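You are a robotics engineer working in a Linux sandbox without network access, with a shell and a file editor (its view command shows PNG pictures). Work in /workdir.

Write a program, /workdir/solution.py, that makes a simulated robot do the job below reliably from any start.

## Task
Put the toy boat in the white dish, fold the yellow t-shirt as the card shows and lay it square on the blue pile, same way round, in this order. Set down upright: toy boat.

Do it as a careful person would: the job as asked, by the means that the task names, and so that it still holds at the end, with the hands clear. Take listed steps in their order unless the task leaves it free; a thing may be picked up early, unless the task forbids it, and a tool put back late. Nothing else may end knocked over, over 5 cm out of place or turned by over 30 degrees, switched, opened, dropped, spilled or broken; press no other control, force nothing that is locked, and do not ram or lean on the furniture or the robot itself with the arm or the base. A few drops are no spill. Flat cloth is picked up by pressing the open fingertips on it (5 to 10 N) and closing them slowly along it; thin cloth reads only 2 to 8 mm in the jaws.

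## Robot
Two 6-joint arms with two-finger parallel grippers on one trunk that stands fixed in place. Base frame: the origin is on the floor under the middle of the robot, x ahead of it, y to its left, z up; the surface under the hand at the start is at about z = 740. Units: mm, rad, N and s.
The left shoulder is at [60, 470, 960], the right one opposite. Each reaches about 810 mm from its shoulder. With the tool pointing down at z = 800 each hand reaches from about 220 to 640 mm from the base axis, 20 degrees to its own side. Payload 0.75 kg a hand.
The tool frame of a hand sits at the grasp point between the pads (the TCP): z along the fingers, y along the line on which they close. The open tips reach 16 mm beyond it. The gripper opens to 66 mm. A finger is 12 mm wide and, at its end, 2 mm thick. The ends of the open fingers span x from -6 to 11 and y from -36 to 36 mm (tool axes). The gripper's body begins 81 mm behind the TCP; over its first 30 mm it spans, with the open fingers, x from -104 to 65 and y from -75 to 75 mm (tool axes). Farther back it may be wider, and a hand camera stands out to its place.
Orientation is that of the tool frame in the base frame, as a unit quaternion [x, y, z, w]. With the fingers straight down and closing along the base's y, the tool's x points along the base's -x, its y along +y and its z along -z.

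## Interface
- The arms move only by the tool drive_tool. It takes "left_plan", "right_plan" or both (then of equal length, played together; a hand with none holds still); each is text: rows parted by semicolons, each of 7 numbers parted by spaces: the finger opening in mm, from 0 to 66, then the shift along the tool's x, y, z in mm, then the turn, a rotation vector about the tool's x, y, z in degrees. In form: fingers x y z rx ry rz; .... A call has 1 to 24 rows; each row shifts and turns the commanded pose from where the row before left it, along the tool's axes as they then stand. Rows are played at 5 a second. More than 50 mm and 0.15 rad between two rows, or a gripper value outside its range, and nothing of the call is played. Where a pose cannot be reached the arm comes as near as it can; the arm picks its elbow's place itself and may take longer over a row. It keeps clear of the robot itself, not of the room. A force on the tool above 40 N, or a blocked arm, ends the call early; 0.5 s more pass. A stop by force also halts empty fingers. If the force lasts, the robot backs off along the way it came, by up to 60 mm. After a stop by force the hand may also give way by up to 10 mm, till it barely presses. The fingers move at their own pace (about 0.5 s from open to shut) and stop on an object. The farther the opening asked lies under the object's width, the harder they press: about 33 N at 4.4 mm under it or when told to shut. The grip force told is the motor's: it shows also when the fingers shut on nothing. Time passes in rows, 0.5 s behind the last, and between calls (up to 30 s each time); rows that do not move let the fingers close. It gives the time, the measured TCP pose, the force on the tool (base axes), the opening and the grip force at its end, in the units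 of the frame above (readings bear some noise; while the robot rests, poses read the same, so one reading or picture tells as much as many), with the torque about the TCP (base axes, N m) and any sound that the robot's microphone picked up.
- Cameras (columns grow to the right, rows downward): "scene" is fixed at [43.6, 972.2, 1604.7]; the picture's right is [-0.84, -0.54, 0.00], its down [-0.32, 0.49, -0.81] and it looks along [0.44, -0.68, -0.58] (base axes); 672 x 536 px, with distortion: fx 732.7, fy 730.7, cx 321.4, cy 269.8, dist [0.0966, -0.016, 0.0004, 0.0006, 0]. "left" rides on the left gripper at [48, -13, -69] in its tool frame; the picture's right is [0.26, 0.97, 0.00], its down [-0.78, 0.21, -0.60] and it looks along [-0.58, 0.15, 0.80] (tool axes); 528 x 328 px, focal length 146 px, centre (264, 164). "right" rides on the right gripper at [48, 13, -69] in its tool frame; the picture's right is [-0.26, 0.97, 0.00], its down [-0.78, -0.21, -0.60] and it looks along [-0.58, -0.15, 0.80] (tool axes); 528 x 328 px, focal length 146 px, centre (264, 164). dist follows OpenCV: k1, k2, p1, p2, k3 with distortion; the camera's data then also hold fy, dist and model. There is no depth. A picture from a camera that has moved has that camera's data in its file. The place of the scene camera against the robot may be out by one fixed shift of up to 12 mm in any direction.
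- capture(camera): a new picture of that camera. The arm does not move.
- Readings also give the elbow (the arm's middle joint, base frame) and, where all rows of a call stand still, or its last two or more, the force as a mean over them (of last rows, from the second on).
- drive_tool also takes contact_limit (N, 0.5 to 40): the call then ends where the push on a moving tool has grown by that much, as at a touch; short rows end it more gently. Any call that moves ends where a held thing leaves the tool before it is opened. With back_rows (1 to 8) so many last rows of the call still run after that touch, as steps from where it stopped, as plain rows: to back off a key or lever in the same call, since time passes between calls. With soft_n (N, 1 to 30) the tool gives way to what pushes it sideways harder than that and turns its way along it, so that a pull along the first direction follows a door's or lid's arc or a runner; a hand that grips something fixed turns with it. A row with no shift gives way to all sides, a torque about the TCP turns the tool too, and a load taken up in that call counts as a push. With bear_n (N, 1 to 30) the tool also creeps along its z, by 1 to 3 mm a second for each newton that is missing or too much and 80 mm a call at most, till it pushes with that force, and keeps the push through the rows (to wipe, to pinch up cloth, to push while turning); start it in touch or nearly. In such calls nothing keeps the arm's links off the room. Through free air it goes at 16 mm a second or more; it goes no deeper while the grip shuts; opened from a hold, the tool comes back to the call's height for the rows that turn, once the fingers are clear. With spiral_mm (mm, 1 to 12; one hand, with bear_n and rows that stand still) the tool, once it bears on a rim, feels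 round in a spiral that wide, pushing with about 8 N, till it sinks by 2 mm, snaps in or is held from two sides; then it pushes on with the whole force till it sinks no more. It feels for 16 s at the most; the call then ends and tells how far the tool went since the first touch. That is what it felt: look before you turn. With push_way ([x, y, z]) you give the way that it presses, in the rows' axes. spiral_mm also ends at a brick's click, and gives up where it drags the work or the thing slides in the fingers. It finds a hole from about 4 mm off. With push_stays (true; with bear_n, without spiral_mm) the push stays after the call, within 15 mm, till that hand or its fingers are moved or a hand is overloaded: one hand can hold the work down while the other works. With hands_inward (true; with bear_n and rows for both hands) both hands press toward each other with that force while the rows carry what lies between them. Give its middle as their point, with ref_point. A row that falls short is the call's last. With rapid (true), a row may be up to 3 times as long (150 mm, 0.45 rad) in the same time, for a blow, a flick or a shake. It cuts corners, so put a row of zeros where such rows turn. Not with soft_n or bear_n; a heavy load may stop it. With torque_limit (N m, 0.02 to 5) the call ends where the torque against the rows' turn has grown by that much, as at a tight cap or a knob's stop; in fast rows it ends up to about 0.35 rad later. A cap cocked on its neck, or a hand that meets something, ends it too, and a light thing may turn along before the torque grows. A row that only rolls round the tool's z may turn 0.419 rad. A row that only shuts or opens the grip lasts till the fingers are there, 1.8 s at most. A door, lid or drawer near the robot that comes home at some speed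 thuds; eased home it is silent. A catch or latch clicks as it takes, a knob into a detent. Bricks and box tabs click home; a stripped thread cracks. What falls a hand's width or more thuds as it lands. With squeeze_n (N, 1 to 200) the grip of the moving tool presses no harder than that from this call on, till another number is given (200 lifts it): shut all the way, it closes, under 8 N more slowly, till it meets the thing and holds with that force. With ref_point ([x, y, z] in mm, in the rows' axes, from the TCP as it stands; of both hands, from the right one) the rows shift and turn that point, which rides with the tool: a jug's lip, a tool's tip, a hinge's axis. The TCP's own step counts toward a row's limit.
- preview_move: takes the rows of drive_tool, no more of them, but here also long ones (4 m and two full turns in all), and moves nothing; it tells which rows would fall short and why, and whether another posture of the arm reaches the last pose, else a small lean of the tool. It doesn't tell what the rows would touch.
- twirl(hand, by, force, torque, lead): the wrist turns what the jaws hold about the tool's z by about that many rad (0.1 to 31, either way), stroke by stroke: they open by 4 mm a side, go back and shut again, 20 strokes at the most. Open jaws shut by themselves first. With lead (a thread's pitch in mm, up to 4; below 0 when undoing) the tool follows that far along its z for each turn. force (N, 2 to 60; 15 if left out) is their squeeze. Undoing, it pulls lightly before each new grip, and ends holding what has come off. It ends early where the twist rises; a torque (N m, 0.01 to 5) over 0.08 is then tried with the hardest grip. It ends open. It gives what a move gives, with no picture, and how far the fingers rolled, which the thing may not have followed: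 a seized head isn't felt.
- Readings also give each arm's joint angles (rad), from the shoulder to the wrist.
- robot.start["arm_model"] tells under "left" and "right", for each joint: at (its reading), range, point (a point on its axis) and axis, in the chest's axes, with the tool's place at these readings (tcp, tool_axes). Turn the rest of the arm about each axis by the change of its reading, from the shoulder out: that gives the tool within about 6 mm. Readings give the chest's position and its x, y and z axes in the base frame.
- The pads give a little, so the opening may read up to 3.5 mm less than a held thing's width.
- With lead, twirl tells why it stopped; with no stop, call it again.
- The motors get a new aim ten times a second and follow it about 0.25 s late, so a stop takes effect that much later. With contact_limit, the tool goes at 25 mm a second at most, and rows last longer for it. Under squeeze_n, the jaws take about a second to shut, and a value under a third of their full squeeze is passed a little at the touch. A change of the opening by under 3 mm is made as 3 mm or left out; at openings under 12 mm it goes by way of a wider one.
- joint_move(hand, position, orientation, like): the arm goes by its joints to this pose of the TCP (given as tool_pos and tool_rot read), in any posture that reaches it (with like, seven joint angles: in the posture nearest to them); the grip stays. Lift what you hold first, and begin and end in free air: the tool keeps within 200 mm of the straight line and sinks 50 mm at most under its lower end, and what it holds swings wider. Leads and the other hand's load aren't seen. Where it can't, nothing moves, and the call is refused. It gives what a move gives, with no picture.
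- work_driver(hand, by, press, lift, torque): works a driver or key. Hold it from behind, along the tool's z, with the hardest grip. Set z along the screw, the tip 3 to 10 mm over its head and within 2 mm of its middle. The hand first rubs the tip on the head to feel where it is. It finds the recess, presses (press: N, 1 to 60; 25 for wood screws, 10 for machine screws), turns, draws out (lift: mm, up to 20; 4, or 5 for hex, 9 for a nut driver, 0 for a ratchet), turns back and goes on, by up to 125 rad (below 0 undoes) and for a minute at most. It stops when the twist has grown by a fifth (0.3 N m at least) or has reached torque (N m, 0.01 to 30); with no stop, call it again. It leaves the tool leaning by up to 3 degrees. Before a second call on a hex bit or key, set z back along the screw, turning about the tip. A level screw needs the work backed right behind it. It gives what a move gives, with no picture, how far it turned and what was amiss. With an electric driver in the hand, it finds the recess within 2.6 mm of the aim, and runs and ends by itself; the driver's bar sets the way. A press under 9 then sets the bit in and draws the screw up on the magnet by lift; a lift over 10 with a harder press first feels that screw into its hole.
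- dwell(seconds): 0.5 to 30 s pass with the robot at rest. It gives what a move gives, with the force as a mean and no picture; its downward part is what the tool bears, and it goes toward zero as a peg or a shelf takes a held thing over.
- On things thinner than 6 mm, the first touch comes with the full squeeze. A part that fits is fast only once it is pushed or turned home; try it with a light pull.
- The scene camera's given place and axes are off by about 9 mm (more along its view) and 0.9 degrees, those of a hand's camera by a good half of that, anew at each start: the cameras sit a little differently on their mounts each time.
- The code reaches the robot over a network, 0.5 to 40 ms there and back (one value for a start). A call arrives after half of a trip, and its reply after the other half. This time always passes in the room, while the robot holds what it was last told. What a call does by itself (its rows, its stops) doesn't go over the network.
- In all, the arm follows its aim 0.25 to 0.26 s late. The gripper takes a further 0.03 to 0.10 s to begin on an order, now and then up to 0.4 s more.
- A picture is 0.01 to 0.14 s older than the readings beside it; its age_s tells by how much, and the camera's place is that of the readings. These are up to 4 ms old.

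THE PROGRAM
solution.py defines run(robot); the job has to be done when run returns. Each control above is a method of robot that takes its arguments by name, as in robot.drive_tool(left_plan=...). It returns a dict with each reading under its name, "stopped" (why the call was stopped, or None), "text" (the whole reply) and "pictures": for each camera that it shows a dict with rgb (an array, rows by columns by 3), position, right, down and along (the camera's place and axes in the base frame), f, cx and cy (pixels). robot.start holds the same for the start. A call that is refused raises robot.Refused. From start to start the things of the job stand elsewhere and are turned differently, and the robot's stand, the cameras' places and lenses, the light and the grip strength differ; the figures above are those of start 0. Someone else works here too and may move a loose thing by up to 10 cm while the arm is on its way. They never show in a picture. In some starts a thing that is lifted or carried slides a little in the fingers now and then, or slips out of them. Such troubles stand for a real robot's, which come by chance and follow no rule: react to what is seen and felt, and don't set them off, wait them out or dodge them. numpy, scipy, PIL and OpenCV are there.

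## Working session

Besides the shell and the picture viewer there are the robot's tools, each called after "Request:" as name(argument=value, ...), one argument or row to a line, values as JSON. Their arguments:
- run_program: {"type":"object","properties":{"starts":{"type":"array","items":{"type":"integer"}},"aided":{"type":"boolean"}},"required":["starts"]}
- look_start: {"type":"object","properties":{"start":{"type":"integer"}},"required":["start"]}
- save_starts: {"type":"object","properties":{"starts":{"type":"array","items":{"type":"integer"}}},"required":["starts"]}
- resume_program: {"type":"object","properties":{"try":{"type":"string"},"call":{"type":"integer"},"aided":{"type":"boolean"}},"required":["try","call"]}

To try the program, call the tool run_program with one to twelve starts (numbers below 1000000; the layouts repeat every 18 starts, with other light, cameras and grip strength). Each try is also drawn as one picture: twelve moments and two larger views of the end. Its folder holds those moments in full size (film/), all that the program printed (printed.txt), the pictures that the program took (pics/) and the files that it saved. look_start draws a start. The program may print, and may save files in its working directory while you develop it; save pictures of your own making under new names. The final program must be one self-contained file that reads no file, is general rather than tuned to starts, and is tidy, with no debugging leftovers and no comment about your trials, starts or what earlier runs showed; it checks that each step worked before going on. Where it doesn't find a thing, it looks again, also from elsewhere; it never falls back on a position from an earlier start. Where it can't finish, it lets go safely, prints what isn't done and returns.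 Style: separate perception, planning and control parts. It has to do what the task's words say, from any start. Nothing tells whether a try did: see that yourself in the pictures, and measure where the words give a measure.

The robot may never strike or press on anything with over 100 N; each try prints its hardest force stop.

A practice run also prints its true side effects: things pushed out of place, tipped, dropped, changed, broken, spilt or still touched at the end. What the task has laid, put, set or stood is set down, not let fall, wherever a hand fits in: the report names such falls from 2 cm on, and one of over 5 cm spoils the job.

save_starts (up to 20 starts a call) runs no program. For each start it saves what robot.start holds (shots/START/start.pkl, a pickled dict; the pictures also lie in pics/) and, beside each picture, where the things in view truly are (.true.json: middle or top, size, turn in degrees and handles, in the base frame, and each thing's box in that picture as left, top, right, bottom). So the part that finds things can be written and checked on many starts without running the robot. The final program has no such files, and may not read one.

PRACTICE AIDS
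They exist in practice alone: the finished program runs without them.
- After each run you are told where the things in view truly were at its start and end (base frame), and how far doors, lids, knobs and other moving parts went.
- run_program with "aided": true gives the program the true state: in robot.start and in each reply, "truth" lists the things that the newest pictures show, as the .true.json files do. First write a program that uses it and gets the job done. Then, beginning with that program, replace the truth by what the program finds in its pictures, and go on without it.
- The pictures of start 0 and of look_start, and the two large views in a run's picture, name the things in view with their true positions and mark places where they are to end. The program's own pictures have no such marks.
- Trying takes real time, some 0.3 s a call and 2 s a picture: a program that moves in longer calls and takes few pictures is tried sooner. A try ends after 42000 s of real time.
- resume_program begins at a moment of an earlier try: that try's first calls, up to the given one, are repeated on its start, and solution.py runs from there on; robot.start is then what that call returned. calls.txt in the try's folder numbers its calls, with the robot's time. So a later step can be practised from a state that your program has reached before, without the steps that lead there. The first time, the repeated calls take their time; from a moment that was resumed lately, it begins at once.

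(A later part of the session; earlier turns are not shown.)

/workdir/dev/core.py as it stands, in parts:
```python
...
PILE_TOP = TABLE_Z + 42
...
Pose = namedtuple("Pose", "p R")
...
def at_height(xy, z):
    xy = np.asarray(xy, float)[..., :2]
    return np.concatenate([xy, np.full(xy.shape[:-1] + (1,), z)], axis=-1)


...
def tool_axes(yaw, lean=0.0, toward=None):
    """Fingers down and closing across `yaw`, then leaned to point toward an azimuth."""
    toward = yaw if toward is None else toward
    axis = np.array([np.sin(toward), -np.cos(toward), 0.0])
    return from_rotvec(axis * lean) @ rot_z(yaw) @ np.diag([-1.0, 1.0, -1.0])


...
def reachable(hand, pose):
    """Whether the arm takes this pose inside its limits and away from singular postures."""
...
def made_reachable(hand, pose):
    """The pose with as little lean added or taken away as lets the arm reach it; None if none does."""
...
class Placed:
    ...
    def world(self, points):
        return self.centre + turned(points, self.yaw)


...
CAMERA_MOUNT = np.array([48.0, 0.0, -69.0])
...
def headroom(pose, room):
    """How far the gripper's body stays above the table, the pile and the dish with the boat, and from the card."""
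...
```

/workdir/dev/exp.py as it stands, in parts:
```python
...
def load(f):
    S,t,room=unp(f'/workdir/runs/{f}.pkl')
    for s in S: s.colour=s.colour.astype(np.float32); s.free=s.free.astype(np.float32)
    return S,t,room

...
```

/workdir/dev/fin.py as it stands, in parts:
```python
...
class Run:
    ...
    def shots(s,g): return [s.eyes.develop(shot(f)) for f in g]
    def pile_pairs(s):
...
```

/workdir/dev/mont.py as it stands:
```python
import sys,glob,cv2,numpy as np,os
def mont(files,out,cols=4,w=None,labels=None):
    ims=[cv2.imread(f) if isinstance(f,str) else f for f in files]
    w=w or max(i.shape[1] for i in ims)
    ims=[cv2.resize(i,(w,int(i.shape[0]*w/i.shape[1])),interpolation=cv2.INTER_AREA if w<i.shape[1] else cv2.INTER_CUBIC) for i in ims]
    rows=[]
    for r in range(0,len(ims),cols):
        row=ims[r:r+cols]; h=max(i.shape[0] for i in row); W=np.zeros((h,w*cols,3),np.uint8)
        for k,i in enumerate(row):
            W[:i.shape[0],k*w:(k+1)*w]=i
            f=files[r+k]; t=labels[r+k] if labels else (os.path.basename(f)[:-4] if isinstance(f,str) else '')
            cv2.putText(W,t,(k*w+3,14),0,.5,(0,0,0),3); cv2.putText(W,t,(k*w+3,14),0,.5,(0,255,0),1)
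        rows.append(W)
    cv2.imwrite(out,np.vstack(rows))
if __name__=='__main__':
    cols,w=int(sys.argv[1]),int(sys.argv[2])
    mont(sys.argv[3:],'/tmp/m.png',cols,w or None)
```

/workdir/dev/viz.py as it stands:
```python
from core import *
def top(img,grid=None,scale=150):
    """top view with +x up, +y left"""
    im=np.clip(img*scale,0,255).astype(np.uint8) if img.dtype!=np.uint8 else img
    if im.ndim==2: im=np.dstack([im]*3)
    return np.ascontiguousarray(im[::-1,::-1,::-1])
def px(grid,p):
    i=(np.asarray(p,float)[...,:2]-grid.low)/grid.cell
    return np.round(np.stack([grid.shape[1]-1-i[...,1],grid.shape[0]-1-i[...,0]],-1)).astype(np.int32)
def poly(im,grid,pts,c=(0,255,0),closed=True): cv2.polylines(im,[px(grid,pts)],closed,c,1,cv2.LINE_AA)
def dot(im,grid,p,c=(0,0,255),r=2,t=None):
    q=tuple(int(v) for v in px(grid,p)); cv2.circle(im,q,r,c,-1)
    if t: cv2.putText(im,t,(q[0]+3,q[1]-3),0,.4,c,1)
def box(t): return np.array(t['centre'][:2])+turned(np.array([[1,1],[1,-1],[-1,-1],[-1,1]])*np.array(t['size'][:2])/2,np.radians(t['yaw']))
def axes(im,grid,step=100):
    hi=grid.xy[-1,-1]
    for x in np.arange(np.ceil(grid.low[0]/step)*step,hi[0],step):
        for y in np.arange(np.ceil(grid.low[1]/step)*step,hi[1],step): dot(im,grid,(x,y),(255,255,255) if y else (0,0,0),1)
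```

```bash
cd /workdir/dev; cat src/p20_control.py src/p10_kin.py; tail -30 ../runs/045_start232/calls.txt | cut -c1-150
```

```text
# ======================================================================================
# Control
# ======================================================================================

OPEN, SHUT = 66.0, 0.0
ROWS_PER_CALL = 24
ROW_SHIFT, ROW_TURN = 46.0, 0.135
HAND_GAP = 14.0

Leg = namedtuple("Leg", "poses grips step rows", defaults=({}, {}, 44.0, 1))


class Arms:
    """Moves both hands to true poses.

    The robot takes steps relative to its last command, so that command is tracked here.
    `offset` holds the calibrated errors of the joint readings, `push` what is added to
    the commanded joints to overcome their friction. After a stop a hand is `adrift`: its
    command is known only roughly until it is anchored again.
    """

    def __init__(self, robot):
        self.robot = robot
        self.offset = {hand: np.zeros(6) for hand in HANDS}
        self.push = {hand: np.zeros(6) for hand in HANDS}
        self.grip = {hand: OPEN for hand in HANDS}
        self.read, self.opening, self.force = {}, {}, {}
        self.adrift = set(HANDS)
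        self._note(robot.start)
        self.command = dict(self.read)
        self.goal = dict(self.read)

    def _note(self, reply):
        self.time = reply["time_s"]
        for hand in HANDS:
            axes = Rotation.from_quat(reply[hand + "_tool_rot"]).as_matrix()
            self.read[hand] = Pose(np.array(reply[hand + "_tool_pos"], float), axes)
            self.opening[hand] = reply[hand + "_opening"]
            self.force[hand] = np.array(reply[hand + "_wrist_force"], float)

    def _shifted(self, hand, pose, change):
        q = inverse(hand, pose)
        return pose if q is None else forward(hand, q + change)

    def pose(self, hand):
        """Where the tool truly is."""
        return self._shifted(hand, self.read[hand], self.offset[hand])

    def tip(self, hand):
        return tip_of(self.pose(hand))

    def set_offsets(self, offset):
        self.offset = offset
        self.goal = {hand: self._shifted(hand, self.command[hand], offset[hand] - self.push[hand])
                     for hand in HANDS}

    def _row(self, hand, pose, grip):
        last = self.command[hand]
        aim = self._shifted(hand, pose, self.push[hand] - self.offset[hand])
        shift = np.round(last.R.T @ (aim.p - last.p), 2)
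        turn = np.round(np.degrees(to_rotvec(last.R.T @ aim.R)), 3)
        self.command[hand] = Pose(last.p + last.R @ shift, last.R @ from_rotvec(np.radians(turn)))
        return "%.1f %.2f %.2f %.2f %.3f %.3f %.3f" % (grip, *shift, *turn)

    @staticmethod
    def _count_rows(starts, ends, step, turn):
        return int(np.ceil(max([max(norm(ends[h].p - starts[h].p) / step,
                                    norm(to_rotvec(starts[h].R.T @ ends[h].R)) / turn) for h in ends] + [1])))

    def _feasible(self, poses, others):
        """The poses, leaned as far as the arms' reach and the other hand demand."""
        fixed = {hand: made_reachable(hand, pose) for hand, pose in poses.items()}
        if any(pose is None for pose in fixed.values()):
            print('UNREACHABLE', {h: (tip_of(p), p.R[:, 2]) for h, p in poses.items() if fixed[h] is None})  #DBG
            raise OutOfReach("a move would leave the arms' reach")
        fixed = kept_apart({**others, **fixed}, poses, min(hand_gap(*others.values()), HAND_GAP))
        if fixed is None:
            print('HANDS MEET', {h: tip_of(p) for h, p in poses.items()})  #DBG
            raise OutOfReach("a move would make the hands meet")
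        return {hand: fixed[hand] for hand in poses}

    def _interpolate(self, legs, rapid):
        """One (poses, grips) pair for each row; every pose is one that the arm can reach."""
        rows, poses, grips = [], dict(self.goal), dict(self.grip)
        most_shift, most_turn = np.array([ROW_SHIFT, ROW_TURN]) * (3 if rapid else 1)
        for leg in legs:
            starts, ends, grips = dict(poses), self._feasible(leg.poses, poses), {**grips, **leg.grips}
            count = max(leg.rows, self._count_rows(starts, ends, leg.step, 0.9 * most_turn))
            for t in np.arange(1, count + 1) / count:
                stop = self._feasible({hand: blend(starts[hand], ends[hand], t) for hand in ends}, poses)
                if any(abs(inverse(hand, stop[hand])[5] - inverse(hand, poses[hand])[5]) > 4.5 for hand in stop):
                    print('WRIST again')  #DBG
                    raise OutOfReach("a move would roll a wrist past its stop")
                pieces = self._count_rows(poses, stop, most_shift, most_turn)
                rows += [({**poses, **{hand: blend(poses[hand], stop[hand], part) for hand in stop}}, grips)
                         for part in np.arange(1, pieces + 1) / pieces]
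                poses = rows[-1][0]
        return rows

    def move(self, *legs, **options):
        """Plays the legs one after the other; False if the robot stopped or fell short on the way."""
        hands = [h for h in HANDS if any(h in leg.poses or h in leg.grips for leg in legs)]
        if any(leg.step > ROW_SHIFT for leg in legs):
            options["rapid"] = True
        rows = self._interpolate(legs, "rapid" in options)
        for first in range(0, len(rows), ROWS_PER_CALL):
            part = rows[first:first + ROWS_PER_CALL]
            plans = {hand + "_plan": ";".join(self._row(hand, poses[hand], grips[hand]) for poses, grips in part)
                     for hand in hands}
            reply = self.robot.drive_tool(**plans, **options)
            self._note(reply)
            self.goal, self.grip = part[-1]
            short = [hand for hand in hands if hand + " hand out of reach" in reply["text"]]
            self.adrift.update(short)
            if 'out of reach' in reply['text']: print('TEXT', short, [l for l in reply['text'].split('\n') if 'out of reach' in l])  #DBG
            if reply["stopped"] or any(norm(self.tip(hand) - tip_of(self.goal[hand])) > 30 for hand in short):
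                for hand in hands:
                    self._restart_from_reading(hand)
                return False
        return True

    def _restart_from_reading(self, hand):
        self.adrift.add(hand)
        self.command[hand] = self.read[hand]
        self.goal[hand] = self.pose(hand)
        self.push[hand] = np.zeros(6)

    def book_creep(self, hand):
        """Takes the level way that a pressing move has crept into the tracked command."""
        crept = at_height(self.tip(hand) - tip_of(self.goal[hand]), 0)
        self.goal[hand], self.command[hand] = moved(self.goal[hand], crept), moved(self.command[hand], crept)
        self.adrift.add(hand)

    def go(self, poses, step=44.0):
        """A straight move that ends at rest."""
        return self.move(Leg(poses, step=step), Leg())

    def anchor(self, hand, pose):
        """A move in free air to an absolute pose, which makes the tracked command exact."""
        aim = self._shifted(hand, pose, -self.offset[hand])
        self._note(self.robot.joint_move(hand=hand, position=aim.p.tolist(),
                                         orientation=Rotation.from_matrix(aim.R).as_quat().tolist()))
        self.command[hand], self.goal[hand], self.push[hand] = aim, pose, np.zeros(6)
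        self.adrift.discard(hand)

    def settle(self, hands, tolerance=2.0, tries=3):
        """Works off what friction leaves between the goal and the true fingertips."""
        for _ in range(tries):
            off = [h for h in hands if norm(self.tip(h) - tip_of(self.goal[h])) > tolerance]
            if not off:
                return
            for hand in off:
                error = inverse(hand, self.goal[hand]) - inverse(hand, self.pose(hand))
                self.push[hand] = np.clip(self.push[hand] + error, -0.035, 0.035)
            self.move(Leg({hand: self.goal[hand] for hand in off}))

    def capture(self, hand):
        return Shot(hand, self.robot.capture(camera=hand)["pictures"][hand], self.read[hand], self.opening[hand])


# ======================================================================================
# Geometry and kinematics
# ======================================================================================

SHOULDER = {"left": np.array([60.0, 470.0, 960.0]), "right": np.array([60.0, -470.0, 960.0])}
MIRROR = {"left": -1.0, "right": 1.0}
UPPER_ARM = np.array([60.0, 0.0, 300.0])
UPPER_ARM_LOWEST = 1.385
FOREARM = 300.0
WRIST_TO_TCP, WRIST_SPAN = 199.7, 590.0
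TCP_TO_TIP, TIP_TO_BODY = 16.0, 97.0
TRUNK_FACE, TRUNK_TOP = 170.0, 865.0
JOINT_LOW = np.array([-3.05, -1.81, 0.2, -3.05, -1.83, -3.05])
JOINT_HIGH = np.array([3.05, 1.22, 3.10, 3.05, 2.19, 3.05])

Pose = namedtuple("Pose", "p R")


def other(hand):
    return "left" if hand == "right" else "right"


def norm(v):
    return np.linalg.norm(v, axis=-1)


def unit(v):
    v = np.asarray(v, float)
    return v / np.maximum(norm(v), 1e-9)[..., None]


def wrap(angle):
    return (angle + np.pi) % (2 * np.pi) - np.pi


def heading(v):
    return np.arctan2(v[1], v[0])


def direction(angle):
    return np.array([np.cos(angle), np.sin(angle)])


def left_of(v):
    return np.array([-v[1], v[0]])


def at_height(xy, z):
    xy = np.asarray(xy, float)[..., :2]
    return np.concatenate([xy, np.full(xy.shape[:-1] + (1,), z)], axis=-1)


def rot_y(angle):
    c, s = np.cos(angle), np.sin(angle)
    return np.array([[c, 0, s], [0, 1, 0], [-s, 0, c]])


def rot_z(angle):
    c, s = np.cos(angle), np.sin(angle)
    return np.array([[c, -s, 0], [s, c, 0], [0, 0, 1]])


def turned(points, angle):
    return np.asarray(points, float) @ rot_z(angle)[:2, :2].T


def from_rotvec(vector):
    return Rotation.from_rotvec(vector).as_matrix()


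def to_rotvec(matrix):
    return Rotation.from_matrix(matrix).as_rotvec()


def moved(pose, shift):
    return Pose(pose.p + shift, pose.R)


def blend(a, b, t):
    return Pose(a.p + (b.p - a.p) * t, a.R @ from_rotvec(to_rotvec(a.R.T @ b.R) * t))


def tool_axes(yaw, lean=0.0, toward=None):
    """Fingers down and closing across `yaw`, then leaned to point toward an azimuth."""
    toward = yaw if toward is None else toward
    axis = np.array([np.sin(toward), -np.cos(toward), 0.0])
    return from_rotvec(axis * lean) @ rot_z(yaw) @ np.diag([-1.0, 1.0, -1.0])


def tip_pose(tip, axes):
    """The tool pose that has the middle between the fingertips at `tip`."""
    return Pose(np.asarray(tip, float) - axes[:, 2] * TCP_TO_TIP, axes)


def tip_of(pose):
    return pose.p + pose.R[:, 2] * TCP_TO_TIP


def forward(hand, q):
    sign = MIRROR[hand]
    upper = rot_z(sign * q[0]) @ rot_y(q[1])
    fore = upper @ rot_y(q[2])
    axes = fore @ rot_z(sign * q[3]) @ rot_y(q[4]) @ rot_z(sign * q[5])
    wrist = SHOULDER[hand] + upper @ UPPER_ARM + fore[:, 2] * FOREARM
    return Pose(wrist + axes[:, 2] * WRIST_TO_TCP, axes)


def inverse(hand, pose):
    """Joint angles with the elbow up and the wrist bent down; None when out of reach."""
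    sign, upper = MIRROR[hand], norm(UPPER_ARM)
    crank = np.arctan2(UPPER_ARM[0], UPPER_ARM[2])
    wrist = pose.p - pose.R[:, 2] * WRIST_TO_TCP - SHOULDER[hand]
    span = norm(wrist)
    if not 60 < span < upper + FOREARM:
        return None
    swing = heading(wrist)
    rise = np.arccos((upper ** 2 + span ** 2 - FOREARM ** 2) / (2 * upper * span))
    shoulder = np.arctan2(norm(wrist[:2]), wrist[2]) - rise - crank
    elbow = np.arccos((span ** 2 - upper ** 2 - FOREARM ** 2) / (2 * upper * FOREARM)) + crank
    rest = (rot_z(swing) @ rot_y(shoulder + elbow)).T @ pose.R
    return np.array([sign * swing, shoulder, elbow, sign * np.arctan2(rest[1, 2], rest[0, 2]),
                     np.arccos(np.clip(rest[2, 2], -1, 1)), sign * np.arctan2(rest[2, 1], -rest[2, 0])])


def within_span(hand, pose):
    """Whether shoulder and elbow bring the wrist to this pose with a margin."""
    wrist = pose.p - pose.R[:, 2] * WRIST_TO_TCP - SHOULDER[hand]
    lowest_elbow = np.array([np.sin(UPPER_ARM_LOWEST), np.cos(UPPER_ARM_LOWEST)]) * norm(UPPER_ARM)
    in_plane = np.array([norm(wrist[:2]), wrist[2]])
    return 60 < norm(wrist) < WRIST_SPAN and (in_plane[1] > lowest_elbow[1] or norm(in_plane - lowest_elbow) < FOREARM)


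def clear_of_trunk(pose):
    """Whether the gripper stays off the robot's trunk, a low slab behind the table's edge."""
    tip = tip_of(pose)
    body = tip - pose.R[:, 2] * TIP_TO_BODY
    return tip[2] > TRUNK_TOP or (tip[0] > 205 and body[0] > 268 - 0.3 * (tip[2] - TABLE_Z))


def reachable(hand, pose):
    """Whether the arm takes this pose inside its limits and away from singular postures."""
    if not (within_span(hand, pose) and clear_of_trunk(pose)):
        return False
    q = inverse(hand, pose)
    return bool(np.all(q > JOINT_LOW + 0.1) and np.all(q < JOINT_HIGH - 0.02)
                and 0.2 < q[4] < 2.07 and abs(q[3]) < 1.9 and abs(q[5]) < 2.9)


def points_in(boxes):
    return np.array([point for box in boxes for point in itertools.product(*np.linspace(*box, 4).T)])


# Corners of boxes in the tool's axes: round the gripper's body, its fingers, their tips, its camera and the wrist.
GRIPPER_BOXES = np.array([[[-104, -75, -135], [65, 75, -81]], [[-15, -50, -81], [15, 50, -20]],
                          [[-8, -30, -20], [11, 30, 16]], [[28, -34, -95], [62, 34, -60]],
                          [[-50, -50, -250], [50, 50, -135]]], float)
GRIPPER_POINTS = points_in(GRIPPER_BOXES)
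# More closely, the body is a cross of the fingers' rail and a bracket.
BODY_POINTS = points_in([[[-40, -75, -135], [40, 75, -81]], [[-104, -34, -135], [65, 34, -81]], *GRIPPER_BOXES[3:]])


def body_points(pose):
    """Points all over the gripper behind its fingers."""
    return pose.p + BODY_POINTS @ pose.R.T


def hand_gap(a, b):
    """About how much room is left between two grippers at these poses."""
    def gap(one, two):
        points = (one.p + GRIPPER_POINTS @ one.R.T - two.p) @ two.R
        beyond = np.maximum(GRIPPER_BOXES[:, 0] - points[:, None], points[:, None] - GRIPPER_BOXES[:, 1])
        return (norm(np.maximum(beyond, 0)) + np.minimum(beyond.max(axis=-1), 0)).min()

    return 200.0 if norm(a.p - b.p) > 520 else min(gap(a, b), gap(b, a))


def azimuth(hand, point):
    return heading(np.asarray(point)[:2] - SHOULDER[hand][:2])


def nearest_hand(point):
    return min(HANDS, key=lambda hand: norm(point[:2] - SHOULDER[hand][:2]))


def leaned(pose, angle, toward):
    """The pose turned about its fingertips, so that it points more toward an azimuth."""
    return tip_pose(tip_of(pose), from_rotvec(np.array([np.sin(toward), -np.cos(toward), 0.0]) * angle) @ pose.R)


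def yaw_of(axes):
    """The tool's yaw, once its lean is taken out."""
    upright = from_rotvec(unit(np.cross(axes[:, 2], -UP)) * np.arccos(np.clip(-axes[2, 2], -1, 1))) @ axes
    return heading(-upright[:, 0])


def made_reachable(hand, pose):
    """The pose with as little lean added or taken away as lets the arm reach it; None if none does."""
    if reachable(hand, pose):
        return pose
    tip = tip_of(pose)
    for share in (0.0, 0.5, 1.0):
        start = tip_pose(tip, blend(pose, Pose(tip, tool_axes(yaw_of(pose.R))), share).R)
        straight_wrist = within_span(hand, start) and inverse(hand, start)[4] < 1.2
        for sign, angle in itertools.product((-1, 1) if straight_wrist else (1, -1), np.arange(0.0, 1.7, 0.02)):
            trial = leaned(start, sign * angle, azimuth(hand, tip))
            for _ in range(20):
                trial = trial if clear_of_trunk(trial) else leaned(trial, 0.04, np.pi)
            if reachable(hand, trial):
                return trial
    return None


def kept_apart(poses, movable, gap):
    """Both hands' poses, the movable ones turned about their fingertips until the gap is kept; or None."""
    poses = dict(poses)
    turns = [from_rotvec(0.05 * unit(axis)) for axis in itertools.product((-1, 0, 1), (-1, 0, 1), (0,)) if any(axis)]
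    for _ in range(25):
        if hand_gap(*poses.values()) >= gap:
            return poses
        for hand in movable:
            trials = [tip_pose(tip_of(poses[hand]), turn @ poses[hand].R) for turn in turns + [rot_z(0.1), rot_z(-0.1)]]
            trials = [trial for trial in trials if reachable(hand, trial) and body_points(trial)[:, 2].min() > TABLE_Z + 8]
            poses[hand] = max(trials, key=lambda trial: hand_gap(trial, poses[other(hand)]), default=poses[hand])
    return None


518 691.2 s drive_tool
519 694.1 s drive_tool
520 696.9 s drive_tool
521 699.8 s drive_tool
522 701.6 s drive_tool
523 701.6 s capture
524 703.0 s drive_tool
525 703.0 s capture
526 704.8 s drive_tool
527 704.8 s capture
528 706.4 s drive_tool
529 706.4 s capture
530 707.7 s drive_tool
531 707.8 s capture
532 709.3 s drive_tool
533 709.4 s capture
534 711.5 s drive_tool
535 712.8 s drive_tool
536 713.6 s drive_tool
537 716.3 s drive_tool
538 717.9 s drive_tool
539 720.0 s drive_tool
540 720.0 s capture
541 721.4 s drive_tool
542 721.4 s capture
543 723.1 s drive_tool
544 723.1 s capture
545 725.1 s drive_tool
546 725.1 s capture
547 727.2 s drive_tool
```

```bash
cd /workdir/dev; cat harness.py; cat exp.py; cat ../runs/044_start202/solution.py | head -60; cat t92.py; cat src/p30_calib.py | sed -n 1,60p; sed -n 1,60p src/p45_find.py
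```

```text
import re,os,sys,time,pickle,json
os.environ['OMP_NUM_THREADS']=os.environ['OPENBLAS_NUM_THREADS']='1'
import numpy as np, cv2
cv2.setNumThreads(1)
np.set_printoptions(precision=1,suppress=True,linewidth=220)
class Spy:
    def __init__(s,robot):
        s._r=robot; s.start=robot.start; s.Refused=robot.Refused; s.n=0; s.t0=time.time(); s.t=robot.start.get('time_s',0)
        s.truth={}; s._truth(robot.start); s.f=open('calls.log','w',buffering=1); s.limit=1e9; s.tx=open('texts.log','w',buffering=1)
        sys.stdout=open('out.txt','w',buffering=1)
        s.no=int(os.getcwd().split('start')[-1].split('_')[0])
    def _truth(s,r):
        seen=set()
        for t in r.get('truth',[]):
            k=t['name']+('_top' if 'top' in t else '')
            if k=='folded blue t-shirt' and t['centre'][2]<760: continue
            s.truth[k]=t
    def __getattr__(s,name):
        f=getattr(s._r,name)
        def g(**kw):
            if time.time()-s.t0>s.limit: raise SystemExit
            r=f(**kw); s.n+=1; s._truth(r); s.t=r.get('time_s',s.t); s.last=r
            s.f.write(json.dumps(dict(n=s.n,name=name,real=round(time.time()-s.t0,1),kw=kw,r={k:v for k,v in r.items() if k not in('pictures','text','truth')},shirt=s.truth.get('yellow t-shirt') if name=='capture' else None))+'\n')
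            if name!='capture': s.tx.write(f'{s.n} {name} '+' '.join(k for k in kw if 'plan' not in k)+' | '+' / '.join(l for l in r.get('text','').split('\n') if not re.match(r'(left|right|chest|time_s|truth)[_ :]',l))[:600]+'\n')
            if r.get('stopped'): s.say('STOPPED',r['stopped'])
            return r
        return g
    def say(s,*a): print(f'[{s.n} t={s.t} r={time.time()-s.t0:.0f}]',*a)
import sys; sys.path.insert(0,'/workdir/dev')
from harness import *
from core import *
from viz import *
import traceback,core
class _Room:
    def __new__(c,*a): return Room(*(a[:3]+a[-1:]))
class _U(pickle.Unpickler):
    def find_class(s,m,n): return _Room if n=='Room' else super().find_class(m,n)
def unp(f): return _U(open(f,'rb')).load()
WORK=Grid((120,-460),(720,480),1.25)
def overview(B,R,tag,c=-140,z=745):
    S=[]
    for x in (250,490):
        S+=B.look({'left':np.array([x,c+150,z]),'right':np.array([x,c-150,z])},400,0.0)
    save(B,R,tag,S,z); return S
def save(B,R,tag,S,z=745):
    m,q=mosaic(S,WORK,z); im=top(m,scale=170); axes(im,WORK); t=R.truth.get('yellow t-shirt')
    if t:
        for i,p in enumerate(t['own_corners']): dot(im,WORK,p,t=str(i))
        dot(im,WORK,t['neck'],t='n')
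    cv2.imwrite(f'm_{tag}.png',im)
    slim=[]
    for s in S:
        import copy; s=copy.copy(s); s.colour=s.colour.astype(np.float16); s.free=s.free.astype(np.float16); slim.append(s)
    pickle.dump((slim,t,B.room),open(f's_{tag}.pkl','wb'))
    R.say(tag,{k:v for k,v in (t or {}).items() if k not in('box','name','corners')})
def scene(R,tag):
    p=R.capture(camera='scene')['pictures']['scene']; cv2.imwrite(f'v_{tag}.png',np.asarray(p['rgb'])[...,::-1])
def prefix(robot,boat=True):
    R=Spy(robot); B=Bench(R); S=B.survey(); pickle.dump(B.dump+(R.truth,),open('survey.pkl','wb')); R.say('surveyed')
    pickle.dump((B.eyes.errors,B.eyes.free,B.eyes.tint,B.room),open('bench.pkl','wb'))
    if boat:
        try: BoatJob(B,S).run()
        except Exception: traceback.print_exc(file=sys.stdout)
        R.say('boat done',R.truth.get('toy boat'))
    return R,B,S
def keys(R):
    t=R.truth['yellow t-shirt']; return np.array(t['own_corners']),np.array(t['neck']),np.array(t['centre'])

def resumed(robot,src):
    R=Spy(robot); R.start=R.dwell(seconds=0.5); B=Bench(R)
    E,free,tint,B.room=unp(f'/workdir/runs/{src}/bench.pkl'); pickle.dump((E,free,tint,B.room),open('bench.pkl','wb'))
    B.arms.set_offsets({h:E[h][:6] for h in HANDS}); ey=Eyes.__new__(Eyes); ey.arms,ey.errors,ey.free,ey.tint=B.arms,E,free,tint; B.eyes=ey
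    R.capture(camera='left'); R.capture(camera='right')
    return R,B,ClothHands(B)
def two(x,y,s,z): return {'left':np.array([x,y+s/2,z],float),'right':np.array([x,y-s/2,z],float)}
def arc(C,ends,height,step=22,n=6,zend=752):
    t=C.tips(); L=[]
    for a in np.linspace(0,np.pi,n+1)[1:]:
        L.append(C.leg({h:at_height(t[h][:2]+(ends[h][:2]-t[h][:2])*(1-np.cos(a))/2,745+(zend-745)*min(1,2*a/np.pi)+(height[h] if isinstance(height,dict) else height)*np.sin(a)) for h in ends},step))
    return L
def near(B,R,tag,p=(400,-150),hand='right'):
    S=B.look({hand:np.array([p[0]-110,p[1],745.])},400,0.0)+B.look({hand:np.array([p[0]+110,p[1],745.])},400,0.0); save(B,R,tag,S); return S
def ymask(S,grid=WORK,z=748):
    m,q=mosaic(S,grid,z); return ndimage.binary_fill_holes(largest(grid.closed(grid.opened(is_yellow(m)&(q>0),3),4)))
def one(B,R,tag,p,d=330,hand='right',z=748):
    S=B.look({hand:at_height(p,745.)},d,0.0); save(B,R,tag,S,z); return S
V=lambda *a: np.array(a,float)
RUN=int(os.getcwd().split('/')[-1].split('_')[0]) if '_start' in os.getcwd() else 0
def show(R,tag,cl,S,B,marks=(),lines=()):
    G=Grid((120,-520),(720,420),1.5) if 'pile' not in tag and len(tag)!=2 else Grid(B.room.pile.centre-(160,250),B.room.pile.centre+(160,250),0.8); m,q=mosaic(S,G,cl.z if hasattr(cl,'z') else 750); im=top(m,scale=170); axes(im,G); t=R.truth.get('yellow t-shirt')
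    if t:
        for i,p in enumerate(t['own_corners']): dot(im,G,p,t=str(i))
        dot(im,G,t['neck'],t='n')
    for p in marks: dot(im,G,p,(255,0,0),3)
    for L in lines:
        for p in L: dot(im,G,p,(0,150,0),1)
    cv2.imwrite(f'm_{tag}.png',im); import copy; slim=[]
    for s in S:
        s=copy.copy(s); s.colour=s.colour.astype(np.float16); s.free=s.free.astype(np.float16); slim.append(s)
    pickle.dump((slim,t,B.room),open(f's_{tag}.pkl','wb'))
    R.say(tag,*[(t or {}).get(k) for k in('own_corners','neck','top_z')])
def load(f):
    S,t,room=unp(f'/workdir/runs/{f}.pkl')
    for s in S: s.colour=s.colour.astype(np.float32); s.free=s.free.astype(np.float32)
    return S,t,room

def hook(R,B):
    n=[0]
    def sh(tag,cl,marks=(),lines=()):
        n[0]+=1; show(R,f'{n[0]:02d}{tag}',cl,cl.shots,B,marks,lines)
    def sc(tag):
        n[0]+=1; scene(R,f'{n[0]:02d}{tag}'); t=R.truth.get('yellow t-shirt') or {}
        R.say(tag,t.get('own_corners'),t.get('neck'),*[B.arms.tip(h) for h in HANDS],list(B.arms.opening.values()))
    def hs(tag):
        S=[B.eyes.shoot(h) for h in HANDS]; pickle.dump((S,R.truth.get('yellow t-shirt'),B.room),open(f'h_{tag}.pkl','wb'))
    DBG.show=sh; DBG.scene=sc; DBG.R=R; DBG.hands=hs
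def stereo(R,B,tag='st'):
    p=B.room.pile; S=[]
    for u,v,dyaw in ((-70,60,0),(-70,-60,0),(0,0,0),(-110,0,0)):
        S+=B.look({'left':at_height(p.world((u,v)),800.)},290,p.yaw+dyaw)
    show(R,tag,None,S,B); R.say('pile',R.truth.get('folded blue t-shirt'))

def whole(robot,attempts=1,variant=None,stop=None,force=(),real=1e9):
    R=Spy(robot); R.limit=real; n=[0]
    def judge(share,flaw):
        n[0]+=1; R.say('JUDGE',n[0],round(share,2),flaw)
        if n[0]>=attempts: core.PATIENCE_S=1.
        return 9. if n[0]==1 and R.no in force else share
    DBG.judge=judge; DBG.R=R; DBG.variant=R.no%3 if variant is None else variant; DBG.lift_first=R.no%2
    def surveyed():
        B=DBG.bench; hook(R,B); pickle.dump((B.eyes.errors,B.eyes.free,B.eyes.tint,B.room),open('bench.pkl','wb')); R.say('surveyed',B.room.pile,R.truth.get('folded blue t-shirt'))
    DBG.surveyed=surveyed; DBG.trace=lambda: traceback.print_exc(file=sys.stdout)
    if stop: core.fold_and_stack=stop
    try: core.run(R)
    except Exception: traceback.print_exc(file=sys.stdout)
    try:
        B=DBG.bench
        if not stop: stereo(R,B); B.withdraw()
    except Exception: traceback.print_exc(file=sys.stdout)
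    R.say('end',R.truth.get('toy boat'))

def letgo(K,pile):
    hands,arms=K.hands,K.arms; g=dict(arms.goal)
    def at(u,z): return {h:moved(g[h],at_height(turned((u,0),pile.yaw),z)) for h in HANDS}
    room=min(tip_of(g[h])[0] for h in HANDS)-212
    if DBG.variant==1: arms.move(Leg(grips=dict.fromkeys(HANDS,24.)),Leg(),Leg(at(-14,6),step=15),Leg(at(-min(45,room),9),step=15))
    else: arms.move(Leg(grips=dict.fromkeys(HANDS,24.)),Leg(),Leg(at(-20,2),dict.fromkeys(HANDS,60.),step=10),Leg(at(-min(30,room),10),step=10))
    hands.release(opening=arms.grip['left'])
def after(K):
    B,arms,R=K.bench,K.arms,DBG.R; p=B.room.pile; ax=tool_axes(p.yaw)
    P=lambda u,v,z: {'left':tip_pose(at_height(p.world((u,v)),PILE_TOP+z),ax)}
    stereo(R,B,'sa')
    B.travel(P(0,40,80),{'left':40.})
    for u in (10,-35,-80):
        for v in (40,-40):
            arms.move(Leg(P(u,v,60)),Leg(P(u,v,8),step=20),Leg()); print('pat',p.local(arms.tip('left'))-(u,v),arms.tip('left')[2]-PILE_TOP,arms.force['left'])
            arms.move(Leg(P(u,v,60),step=30))
    stereo(R,B,'sb')
    B.travel(P(-20,35,80),{'left':50.})
    for v in (38,-38):
        end=max(-122,214-p.centre[0]+10)
        arms.move(Leg(P(-45,v,60)),Leg(P(-45,v,25),step=20),Leg(P(end,v,25),step=12),Leg()); print('stroke',p.local(arms.tip('left')),arms.tip('left')[2]-PILE_TOP)
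        arms.move(Leg(P(end,v,65),step=30))
    stereo(R,B,'sc')
DBG.letgo=letgo; DBG.after=after

def trial(K,c):
    DBG.ahead=(0,-0.4,0.3)[DBG.R.no%3]
    if getattr(K,'tried',0) or not DBG.trial or c is None: return
    K.tried=1; v=K.bench.room.pile.local(c)[1]; print('TRIAL',v,DBG.ahead); K.draw_collar(c,-np.copysign(21,v)); return True
def _round(S):
    S.n=getattr(S,'n',0)+1
    if S.n>DBG.rounds: raise Trouble('dev round limit')
DBG.neaten=trial; DBG.trial=False; DBG.round=_round; DBG.rounds=99
def states(pat=''):
    import glob,re
    for f in sorted(glob.glob('/workdir/dev/st/*.pkl')):
        k=os.path.basename(f)[:-4].replace('+','/')
        if re.search(pat,k): yield k,unp(f)

def revive(robot,src):
    import fin
    R=Spy(robot); R.start=R.dwell(seconds=0.5); B=Bench(R)
    for h in HANDS:
        m=B.arms.capture(h).mount; fin.MOUNT[h]=(m.p,m.R.T)
    r=fin.Run(src,'true.pkl'); B.room=r.room; B.eyes=r.eyes; B.eyes.arms=B.arms; B.arms.set_offsets({h:B.eyes.errors[h][:6] for h in HANDS})
    hook(R,B); DBG.bench=B
    return R,B,ClothHands(B),r
def watch(R,B):
    """pictures from all cameras at each laying stage"""
    n=[0]
    def stage(tag):
        n[0]+=1
        for h in HANDS: cv2.imwrite(f'c_{n[0]:02d}{tag}_{h}.png',B.arms.capture(h).rgb[...,::-1])
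        DBG.scene(tag); t=R.truth['yellow t-shirt']; p=B.room.pile
        P=np.array([*t['own_corners'],t['neck'],*[B.arms.tip(h) for h in HANDS]]); print('   loc',np.round(np.column_stack([p.local(P),P[:,2]-PILE_TOP])).astype(int).tolist(),[(round(np.degrees(yaw_of(B.arms.pose(h).R)-p.yaw)),np.round(turned(B.arms.pose(h).R[:2,2],-p.yaw),2).tolist()) for h in HANDS])
    DBG.stage=stage
DBG.stage=lambda tag: None
import sys; sys.path.insert(0,'/workdir/dev')
from exp import *
def pic(R,cam,tag):
    p=R.capture(camera=cam)['pictures'][cam]; cv2.imwrite(f'v_{tag}_{cam}.png',np.asarray(p['rgb'])[...,::-1])
    t=R.truth.get('yellow t-shirt') or {}; R.say(tag,t.get('own_corners'),t.get('top_z'))
def run(robot):
    R,B,H=resumed(robot,'042_start202'); arms=B.arms; DBG.R=R; hook(R,B)
    try:
        for k in range(2):
            H.put_down(); pic(R,'scene','b%d'%k)
            B.look({"left": (275, 40, TABLE_Z), "right": (275, -280, TABLE_Z)}, 400, 0.0)
            pic(R,'left','c%d'%k); pic(R,'scene','c%d'%k)
    except Exception: traceback.print_exc(file=sys.stdout)
from mock import *
rng=np.random.default_rng(int(sys.argv[1]) if len(sys.argv)>1 else 0)
for s,room in {n%18:r for n,r in sorted(pickle.load(open('rooms2.pkl','rb')).items())}.items():
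    if len(sys.argv)>2 and str(s) not in sys.argv[2:]: continue
    R,B,C=bench(room); o=io.StringIO(); err=''; t0=time.time(); DBG.variant=s%3; DBG.lift_first=s%2; DBG.R=R; R.truth={}
    low={}; mv=B.arms.move
    def mv2(*a,**k):
        n=len(R.trace); r=mv(*a,**k); st=[f.name for f in traceback.extract_stack()[1:-1]]; key='.'.join(st[-3:])
        for p in R.trace[n:]:
            for h in HANDS:
                if headroom(p[h],B.room)<9 and 'push' not in key: low[key+h[0]]=min(low.get(key+h[0],99),round(headroom(p[h],B.room)))
        return r
    B.arms.move=mv2; ps=C._press_and_shut
    def p2(poses,op,firm,sp):
        ps(poses,op,firm,sp)
        for h in poses:
            if not firm and rng.random()<0.5: B.arms.opening[h]=0.5
    C._press_and_shut=p2
    with contextlib.redirect_stdout(o):
        try:
            S=Spreader(B,C); f=S.flat
            hf=Frame(np.array([720.,-150])+rng.normal(0,15,2),np.pi+rng.normal(0,0.2))
            S.lay_flat(plan_hem_grasps(fake(hf.world(SHIRT_FOOTPRINT)),room,hf,True)) if takeable(room,plan_hem_grasps(fake(hf.world(SHIRT_FOOTPRINT)),room,hf,True)) else print('nolay again')
            f=Frame(f.centre+rng.normal(0,8,2)+(14,-15),f.yaw+rng.normal(0.04,0.03))
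            F=Folder(B,C,f)
            def look(outline):
                F.view(90); F.view(340)
                F.cloth=fake(F.frame.world(SHIRT_FOOTPRINT if outline is not STRIP_OUTLINE else [(0,93),(430,73),(430,-70),(0,-93),(100,-115),(150,-93)][:4]))
            F.look=look; B.look({"left": (505, 40, TABLE_Z), "right": (505, -280, TABLE_Z)}, 400, 0.0); C.put_down(); F.sides(); F.view(340); C.put_down(); F.trim(); C0=core.Cloth; core.Cloth=lambda *a: fake(F.frame.world([(0,93),(375,73),(375,-70),(0,-93)])); col=F.hem(); core.Cloth=C0; f=F.frame
            box=Box(f.world((112,0)),f.yaw,V(222,182)); c=fake(box.corners()); c.shots=[]; C0=core.Cloth; core.Cloth=lambda *a: c
            pk=F.package(); core.Cloth=C0; C.put_down()
            K=Stacker(B,C); K.find_pile=lambda covered=0: K.view(B.room.pile); K.turn_over(col,*pk); K.view(B.room.pile); R.no=s; DBG.close=(np.pi,np.pi/2)[s%2]; DBG.wide=26; DBG.neaten=lambda *a:0; DBG.ahead=0.3; it=iter([25,-25,0,0,0]); K.inspect=lambda: (K.view(B.room.pile),(fake(B.room.pile.world([(112,50),(85,93),(-110,93),(-110,-93),(85,-93),(112,-50)])),B.room.pile.world((95,next(it)))))[1]; core.worst_flaw=lambda *a:(1,''); K.neaten(); C.put_down()
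            d=B.room.pile.local(K.home.centre)[1] if K.home else 0
            p=B.room.pile; core.yellow_mask=lambda *a,it=iter([CLOTH.fill(p.corners())]): next(it,np.zeros(CLOTH.shape,bool))
            pp=K.push_pile; ds=[]; K.push_pile=lambda pl:(pp(pl),ds.append(round(K.home.local(pl.centre)[1]))); K.clear(); K.return_pile(); B.withdraw()
            err=' off %.0f %s q5 %.2f'%(d,ds,max(abs(inverse(h,p[h])[5]) for p in R.trace for h in HANDS))+''.join(l for l in o.getvalue().splitlines() if 'again' in l or l.startswith('drawn'))
        except Exception as e: err=' '.join(l.split(', in ')[-1] for l in traceback.format_exc().splitlines() if ', in ' in l)+repr(e)+o.getvalue()[-700:]+str([(h,tip_of(p),p.R[:,2],yaw_of(p.R),inverse(h,p)) for h,p in B.arms.goal.items()])+str(hand_gap(*B.arms.goal.values()))
    print(s,f.centre,round(np.degrees(f.yaw)),'t %.0f held %.0f near %.0f'%(R.t,R.held,min([hand_gap(*p.values()) for p in R.trace]+[999])),err,low)
# ======================================================================================
# Perception: cameras and their calibration
# ======================================================================================

class Shot:
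    """A picture of a hand's camera, with the readings at which it was taken."""

    def __init__(self, hand, picture, tool, opening):
        self.hand, self.opening = hand, opening
        self.rgb = np.asarray(picture["rgb"])
        self.focal = picture["f"]
        self.centre = np.array([picture["cx"], picture["cy"]]) - 0.5
        self.joints = inverse(hand, tool)
        axes = Rotation.from_matrix(np.array([picture[k] for k in ("right", "down", "along")]).T).as_matrix()
        self.mount = Pose(tool.R.T @ (picture["position"] - tool.p), tool.R.T @ axes)
        self.place(np.zeros(12))

    def place(self, errors):
        """Sets the camera's pose from six joint offsets and the mount's shift and turn."""
        tool = forward(self.hand, self.joints + errors[:6])
        self.position = tool.p + tool.R @ (self.mount.p + errors[6:9])
        self.axes = tool.R @ from_rotvec(errors[9:]) @ self.mount.R
        return self

    def local_rays(self, pixels):
        return unit(at_height((np.asarray(pixels, float) - self.centre) / self.focal, 1.0))

    def project(self, points):
        local = (points - self.position) @ self.axes
        depth = local[..., 2:]
        return np.where(depth > 5, local[..., :2] / np.maximum(depth, 5) * self.focal + self.centre, -1e4)


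def features(shot):
    """SIFT points of the room, as pixels and descriptors; the black robot is left out."""
    top = shot.rgb.max(axis=2).astype(int)
    black = ((top < 45) & (top - shot.rgb.min(axis=2) < 10)).astype(np.uint8)
    free = 1 - cv2.dilate(cv2.morphologyEx(black, cv2.MORPH_OPEN, np.ones((7, 7))), np.ones((11, 11)))
    grey = cv2.resize(cv2.cvtColor(shot.rgb, cv2.COLOR_RGB2GRAY), None, fx=1.5, fy=1.5,
                      interpolation=cv2.INTER_CUBIC)
    sift = cv2.SIFT_create(1200, contrastThreshold=0.02, enable_precise_upscale=True)
    points, words = sift.detectAndCompute(grey, cv2.resize(free, grey.shape[::-1]))
    if len(points) < 2:
        return np.zeros((0, 2)), np.zeros((0, 128), np.float32)
    pixels = (np.array([point.pt for point in points]) + 0.5) / 1.5 - 0.5
    return pixels, np.sqrt(words / np.maximum(words.sum(axis=1, keepdims=True), 1))


class Matches:
    """Points of the room that were recognised in two pictures each."""

    def __init__(self, shots):
        self.shots = shots
        found = [features(shot) for shot in shots]
        index, rays = [], []
        for a, b in itertools.combinations(range(len(shots)), 2):
            (pixels_a, words_a), (pixels_b, words_b) = found[a], found[b]
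            if min(len(words_a), len(words_b)) < 2 or norm(shots[a].position - shots[b].position) < 30:
                continue
            gap = 2 - 2 * words_a @ words_b.T
# ======================================================================================
# Perception: the things on the table
# ======================================================================================

class Placed:
    """Converts between the table's axes and those of a thing with a `centre` and a `yaw`."""

    def local(self, points):
        return turned(np.asarray(points)[..., :2] - self.centre, -self.yaw)

    def world(self, points):
        return self.centre + turned(points, self.yaw)


class Frame(Placed, namedtuple("Frame", "centre yaw")):
    """Level axes."""


class Box(Placed, namedtuple("Box", "centre yaw size")):
    """A level rectangle; its first side runs along `yaw`."""

    @classmethod
    def around(cls, points):
        centre, size, angle = cv2.minAreaRect(np.asarray(points, np.float32))
        box = cls(np.array(centre), np.radians(angle), np.array(size))
        return box if size[0] >= size[1] else cls(box.centre, box.yaw + np.pi / 2, box.size[::-1])

    def reversed(self):
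        return self._replace(yaw=wrap(self.yaw + np.pi))

    def corners(self, margin=0.0):
        return self.world(np.array([[1, 1], [1, -1], [-1, -1], [-1, 1]]) * (self.size / 2 + margin))

    def distance(self, points):
        """Distance to the rectangle's outline, negative inside it."""
        beyond = np.abs(self.local(points)) - self.size / 2
        return norm(np.maximum(beyond, 0)) + np.minimum(beyond.max(axis=-1), 0)


class UprightBoat(Box):
    """The box of a boat whose deck and cabin show from above."""


def excess(picture, channel, over):
    """By which share of it one colour channel exceeds another."""
    return (picture[..., channel] - picture[..., over]) / (np.maximum(picture[..., channel], 0) + 0.05)


def is_red(picture):
    return excess(picture, 0, 1) > 0.45


def is_blue(picture):
    return excess(picture, 2, 0) > 0.3


def is_yellow(picture):
    return (excess(picture, 1, 2) > 0.37) & ~is_red(picture)
```

```bash
cd /workdir/dev; cat > t100.py <<'E'
from fin import *
np.set_printoptions(precision=2,suppress=True,linewidth=200)
r=Run('045_start232'); S=r.shots(r.pile_pairs()[-1])+r.shots(r.F[14:15])+r.shots(r.F[12:13])
ims=[]
for s in S:
    im=s.rgb[...,::-1].copy(); im[s.free<0.5,2]=120; ims.append(im)
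cv2.imwrite('/tmp/m.png',np.vstack([np.hstack(ims[:2]),np.hstack(ims[2:])]))
rooms={n%18:r for n,r in sorted(pickle.load(open('rooms2.pkl','rb')).items())}
for k,room in rooms.items():
    p=room.pile; out=[]
    for side in (1,-1):
        for name,axes in (('along',tool_axes(p.yaw,0.6,p.yaw-side*np.pi/2)),('facing',tool_axes(p.yaw-side*np.pi/2,1.0))):
            cam=at_height(p.world((0,side*(p.size[1]/2+190))),PILE_TOP+100)
            pose=Pose(cam-axes@CAMERA_MOUNT,axes); out.append((side,name,reachable('left',pose),made_reachable('left',pose) is not None,round(headroom(pose,room))))
    print(k,p.centre,round(np.degrees(p.yaw)),out)
E
python3 t100.py
```

```text
0 [346.88 270.94] 16 [(1, 'along', True, True, 110), (1, 'facing', True, True, 125), (-1, 'along', False, True, 110), (-1, 'facing', False, True, 125)]
1 [334.58 287.93] -3 [(1, 'along', True, True, 110), (1, 'facing', True, True, 125), (-1, 'along', False, True, 110), (-1, 'facing', False, True, 125)]
2 [356.07 195.96] 12 [(1, 'along', True, True, 110), (1, 'facing', True, True, 125), (-1, 'along', False, True, 110), (-1, 'facing', False, True, 125)]
3 [309.96 258.41] -2 [(1, 'along', True, True, 110), (1, 'facing', True, True, 125), (-1, 'along', False, True, 110), (-1, 'facing', False, True, 125)]
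4 [540.12 132.85] -43 [(1, 'along', False, True, 110), (1, 'facing', False, True, 125), (-1, 'along', False, True, 110), (-1, 'facing', False, True, 125)]
5 [338.9  304.92] -1 [(1, 'along', True, True, 110), (1, 'facing', True, True, 125), (-1, 'along', False, True, 110), (-1, 'facing', False, True, 125)]
6 [354.   205.08] -3 [(1, 'along', True, True, 110), (1, 'facing', True, True, 125), (-1, 'along', False, True, 110), (-1, 'facing', False, True, 125)]
7 [389.04 374.04] -15 [(1, 'along', True, True, 110), (1, 'facing', True, True, 125), (-1, 'along', True, True, 110), (-1, 'facing', True, True, 125)]
8 [390.26 405.98] -8 [(1, 'along', True, True, 110), (1, 'facing', True, True, 125), (-1, 'along', True, True, 110), (-1, 'facing', True, True, 125)]
9 [341.56 305.16] 3 [(1, 'along', True, True, 110), (1, 'facing', True, True, 125), (-1, 'along', False, True, 110), (-1, 'facing', False, True, 125)]
10 [349.83 291.04] 5 [(1, 'along', True, True, 110), (1, 'facing', True, True, 125), (-1, 'along', False, True, 110), (-1, 'facing', False, True, 125)]
11 [337.87 299.89] 2 [(1, 'along', True, True, 110), (1, 'facing', True, True, 125), (-1, 'along', False, True, 110), (-1, 'facing', False, True, 125)]
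12 [304.43 238.75] 3 [(1, 'along', True, True, 110), (1, 'facing', True, True, 125), (-1, 'along', False, True, 110), (-1, 'facing', False, True, 125)]
13 [344.47 277.73] -4 [(1, 'along', True, True, 110), (1, 'facing', True, True, 125), (-1, 'along', False, True, 110), (-1, 'facing', False, True, 125)]
15 [353.28 342.38] -12 [(1, 'along', True, True, 110), (1, 'facing', True, True, 125), (-1, 'along', True, True, 110), (-1, 'facing', True, True, 125)]
16 [337.52 272.24] 9 [(1, 'along', True, True, 110), (1, 'facing', True, True, 125), (-1, 'along', False, True, 110), (-1, 'facing', False, True, 125)]
17 [347.59 298.04] 9 [(1, 'along', True, True, 110), (1, 'facing', True, True, 125), (-1, 'along', False, True, 110), (-1, 'facing', False, True, 125)]
14 [379.31 161.5 ] 0 [(1, 'along', True, True, 110), (1, 'facing', True, True, 125), (-1, 'along', False, True, 110), (-1, 'facing', False, True, 125)]
```

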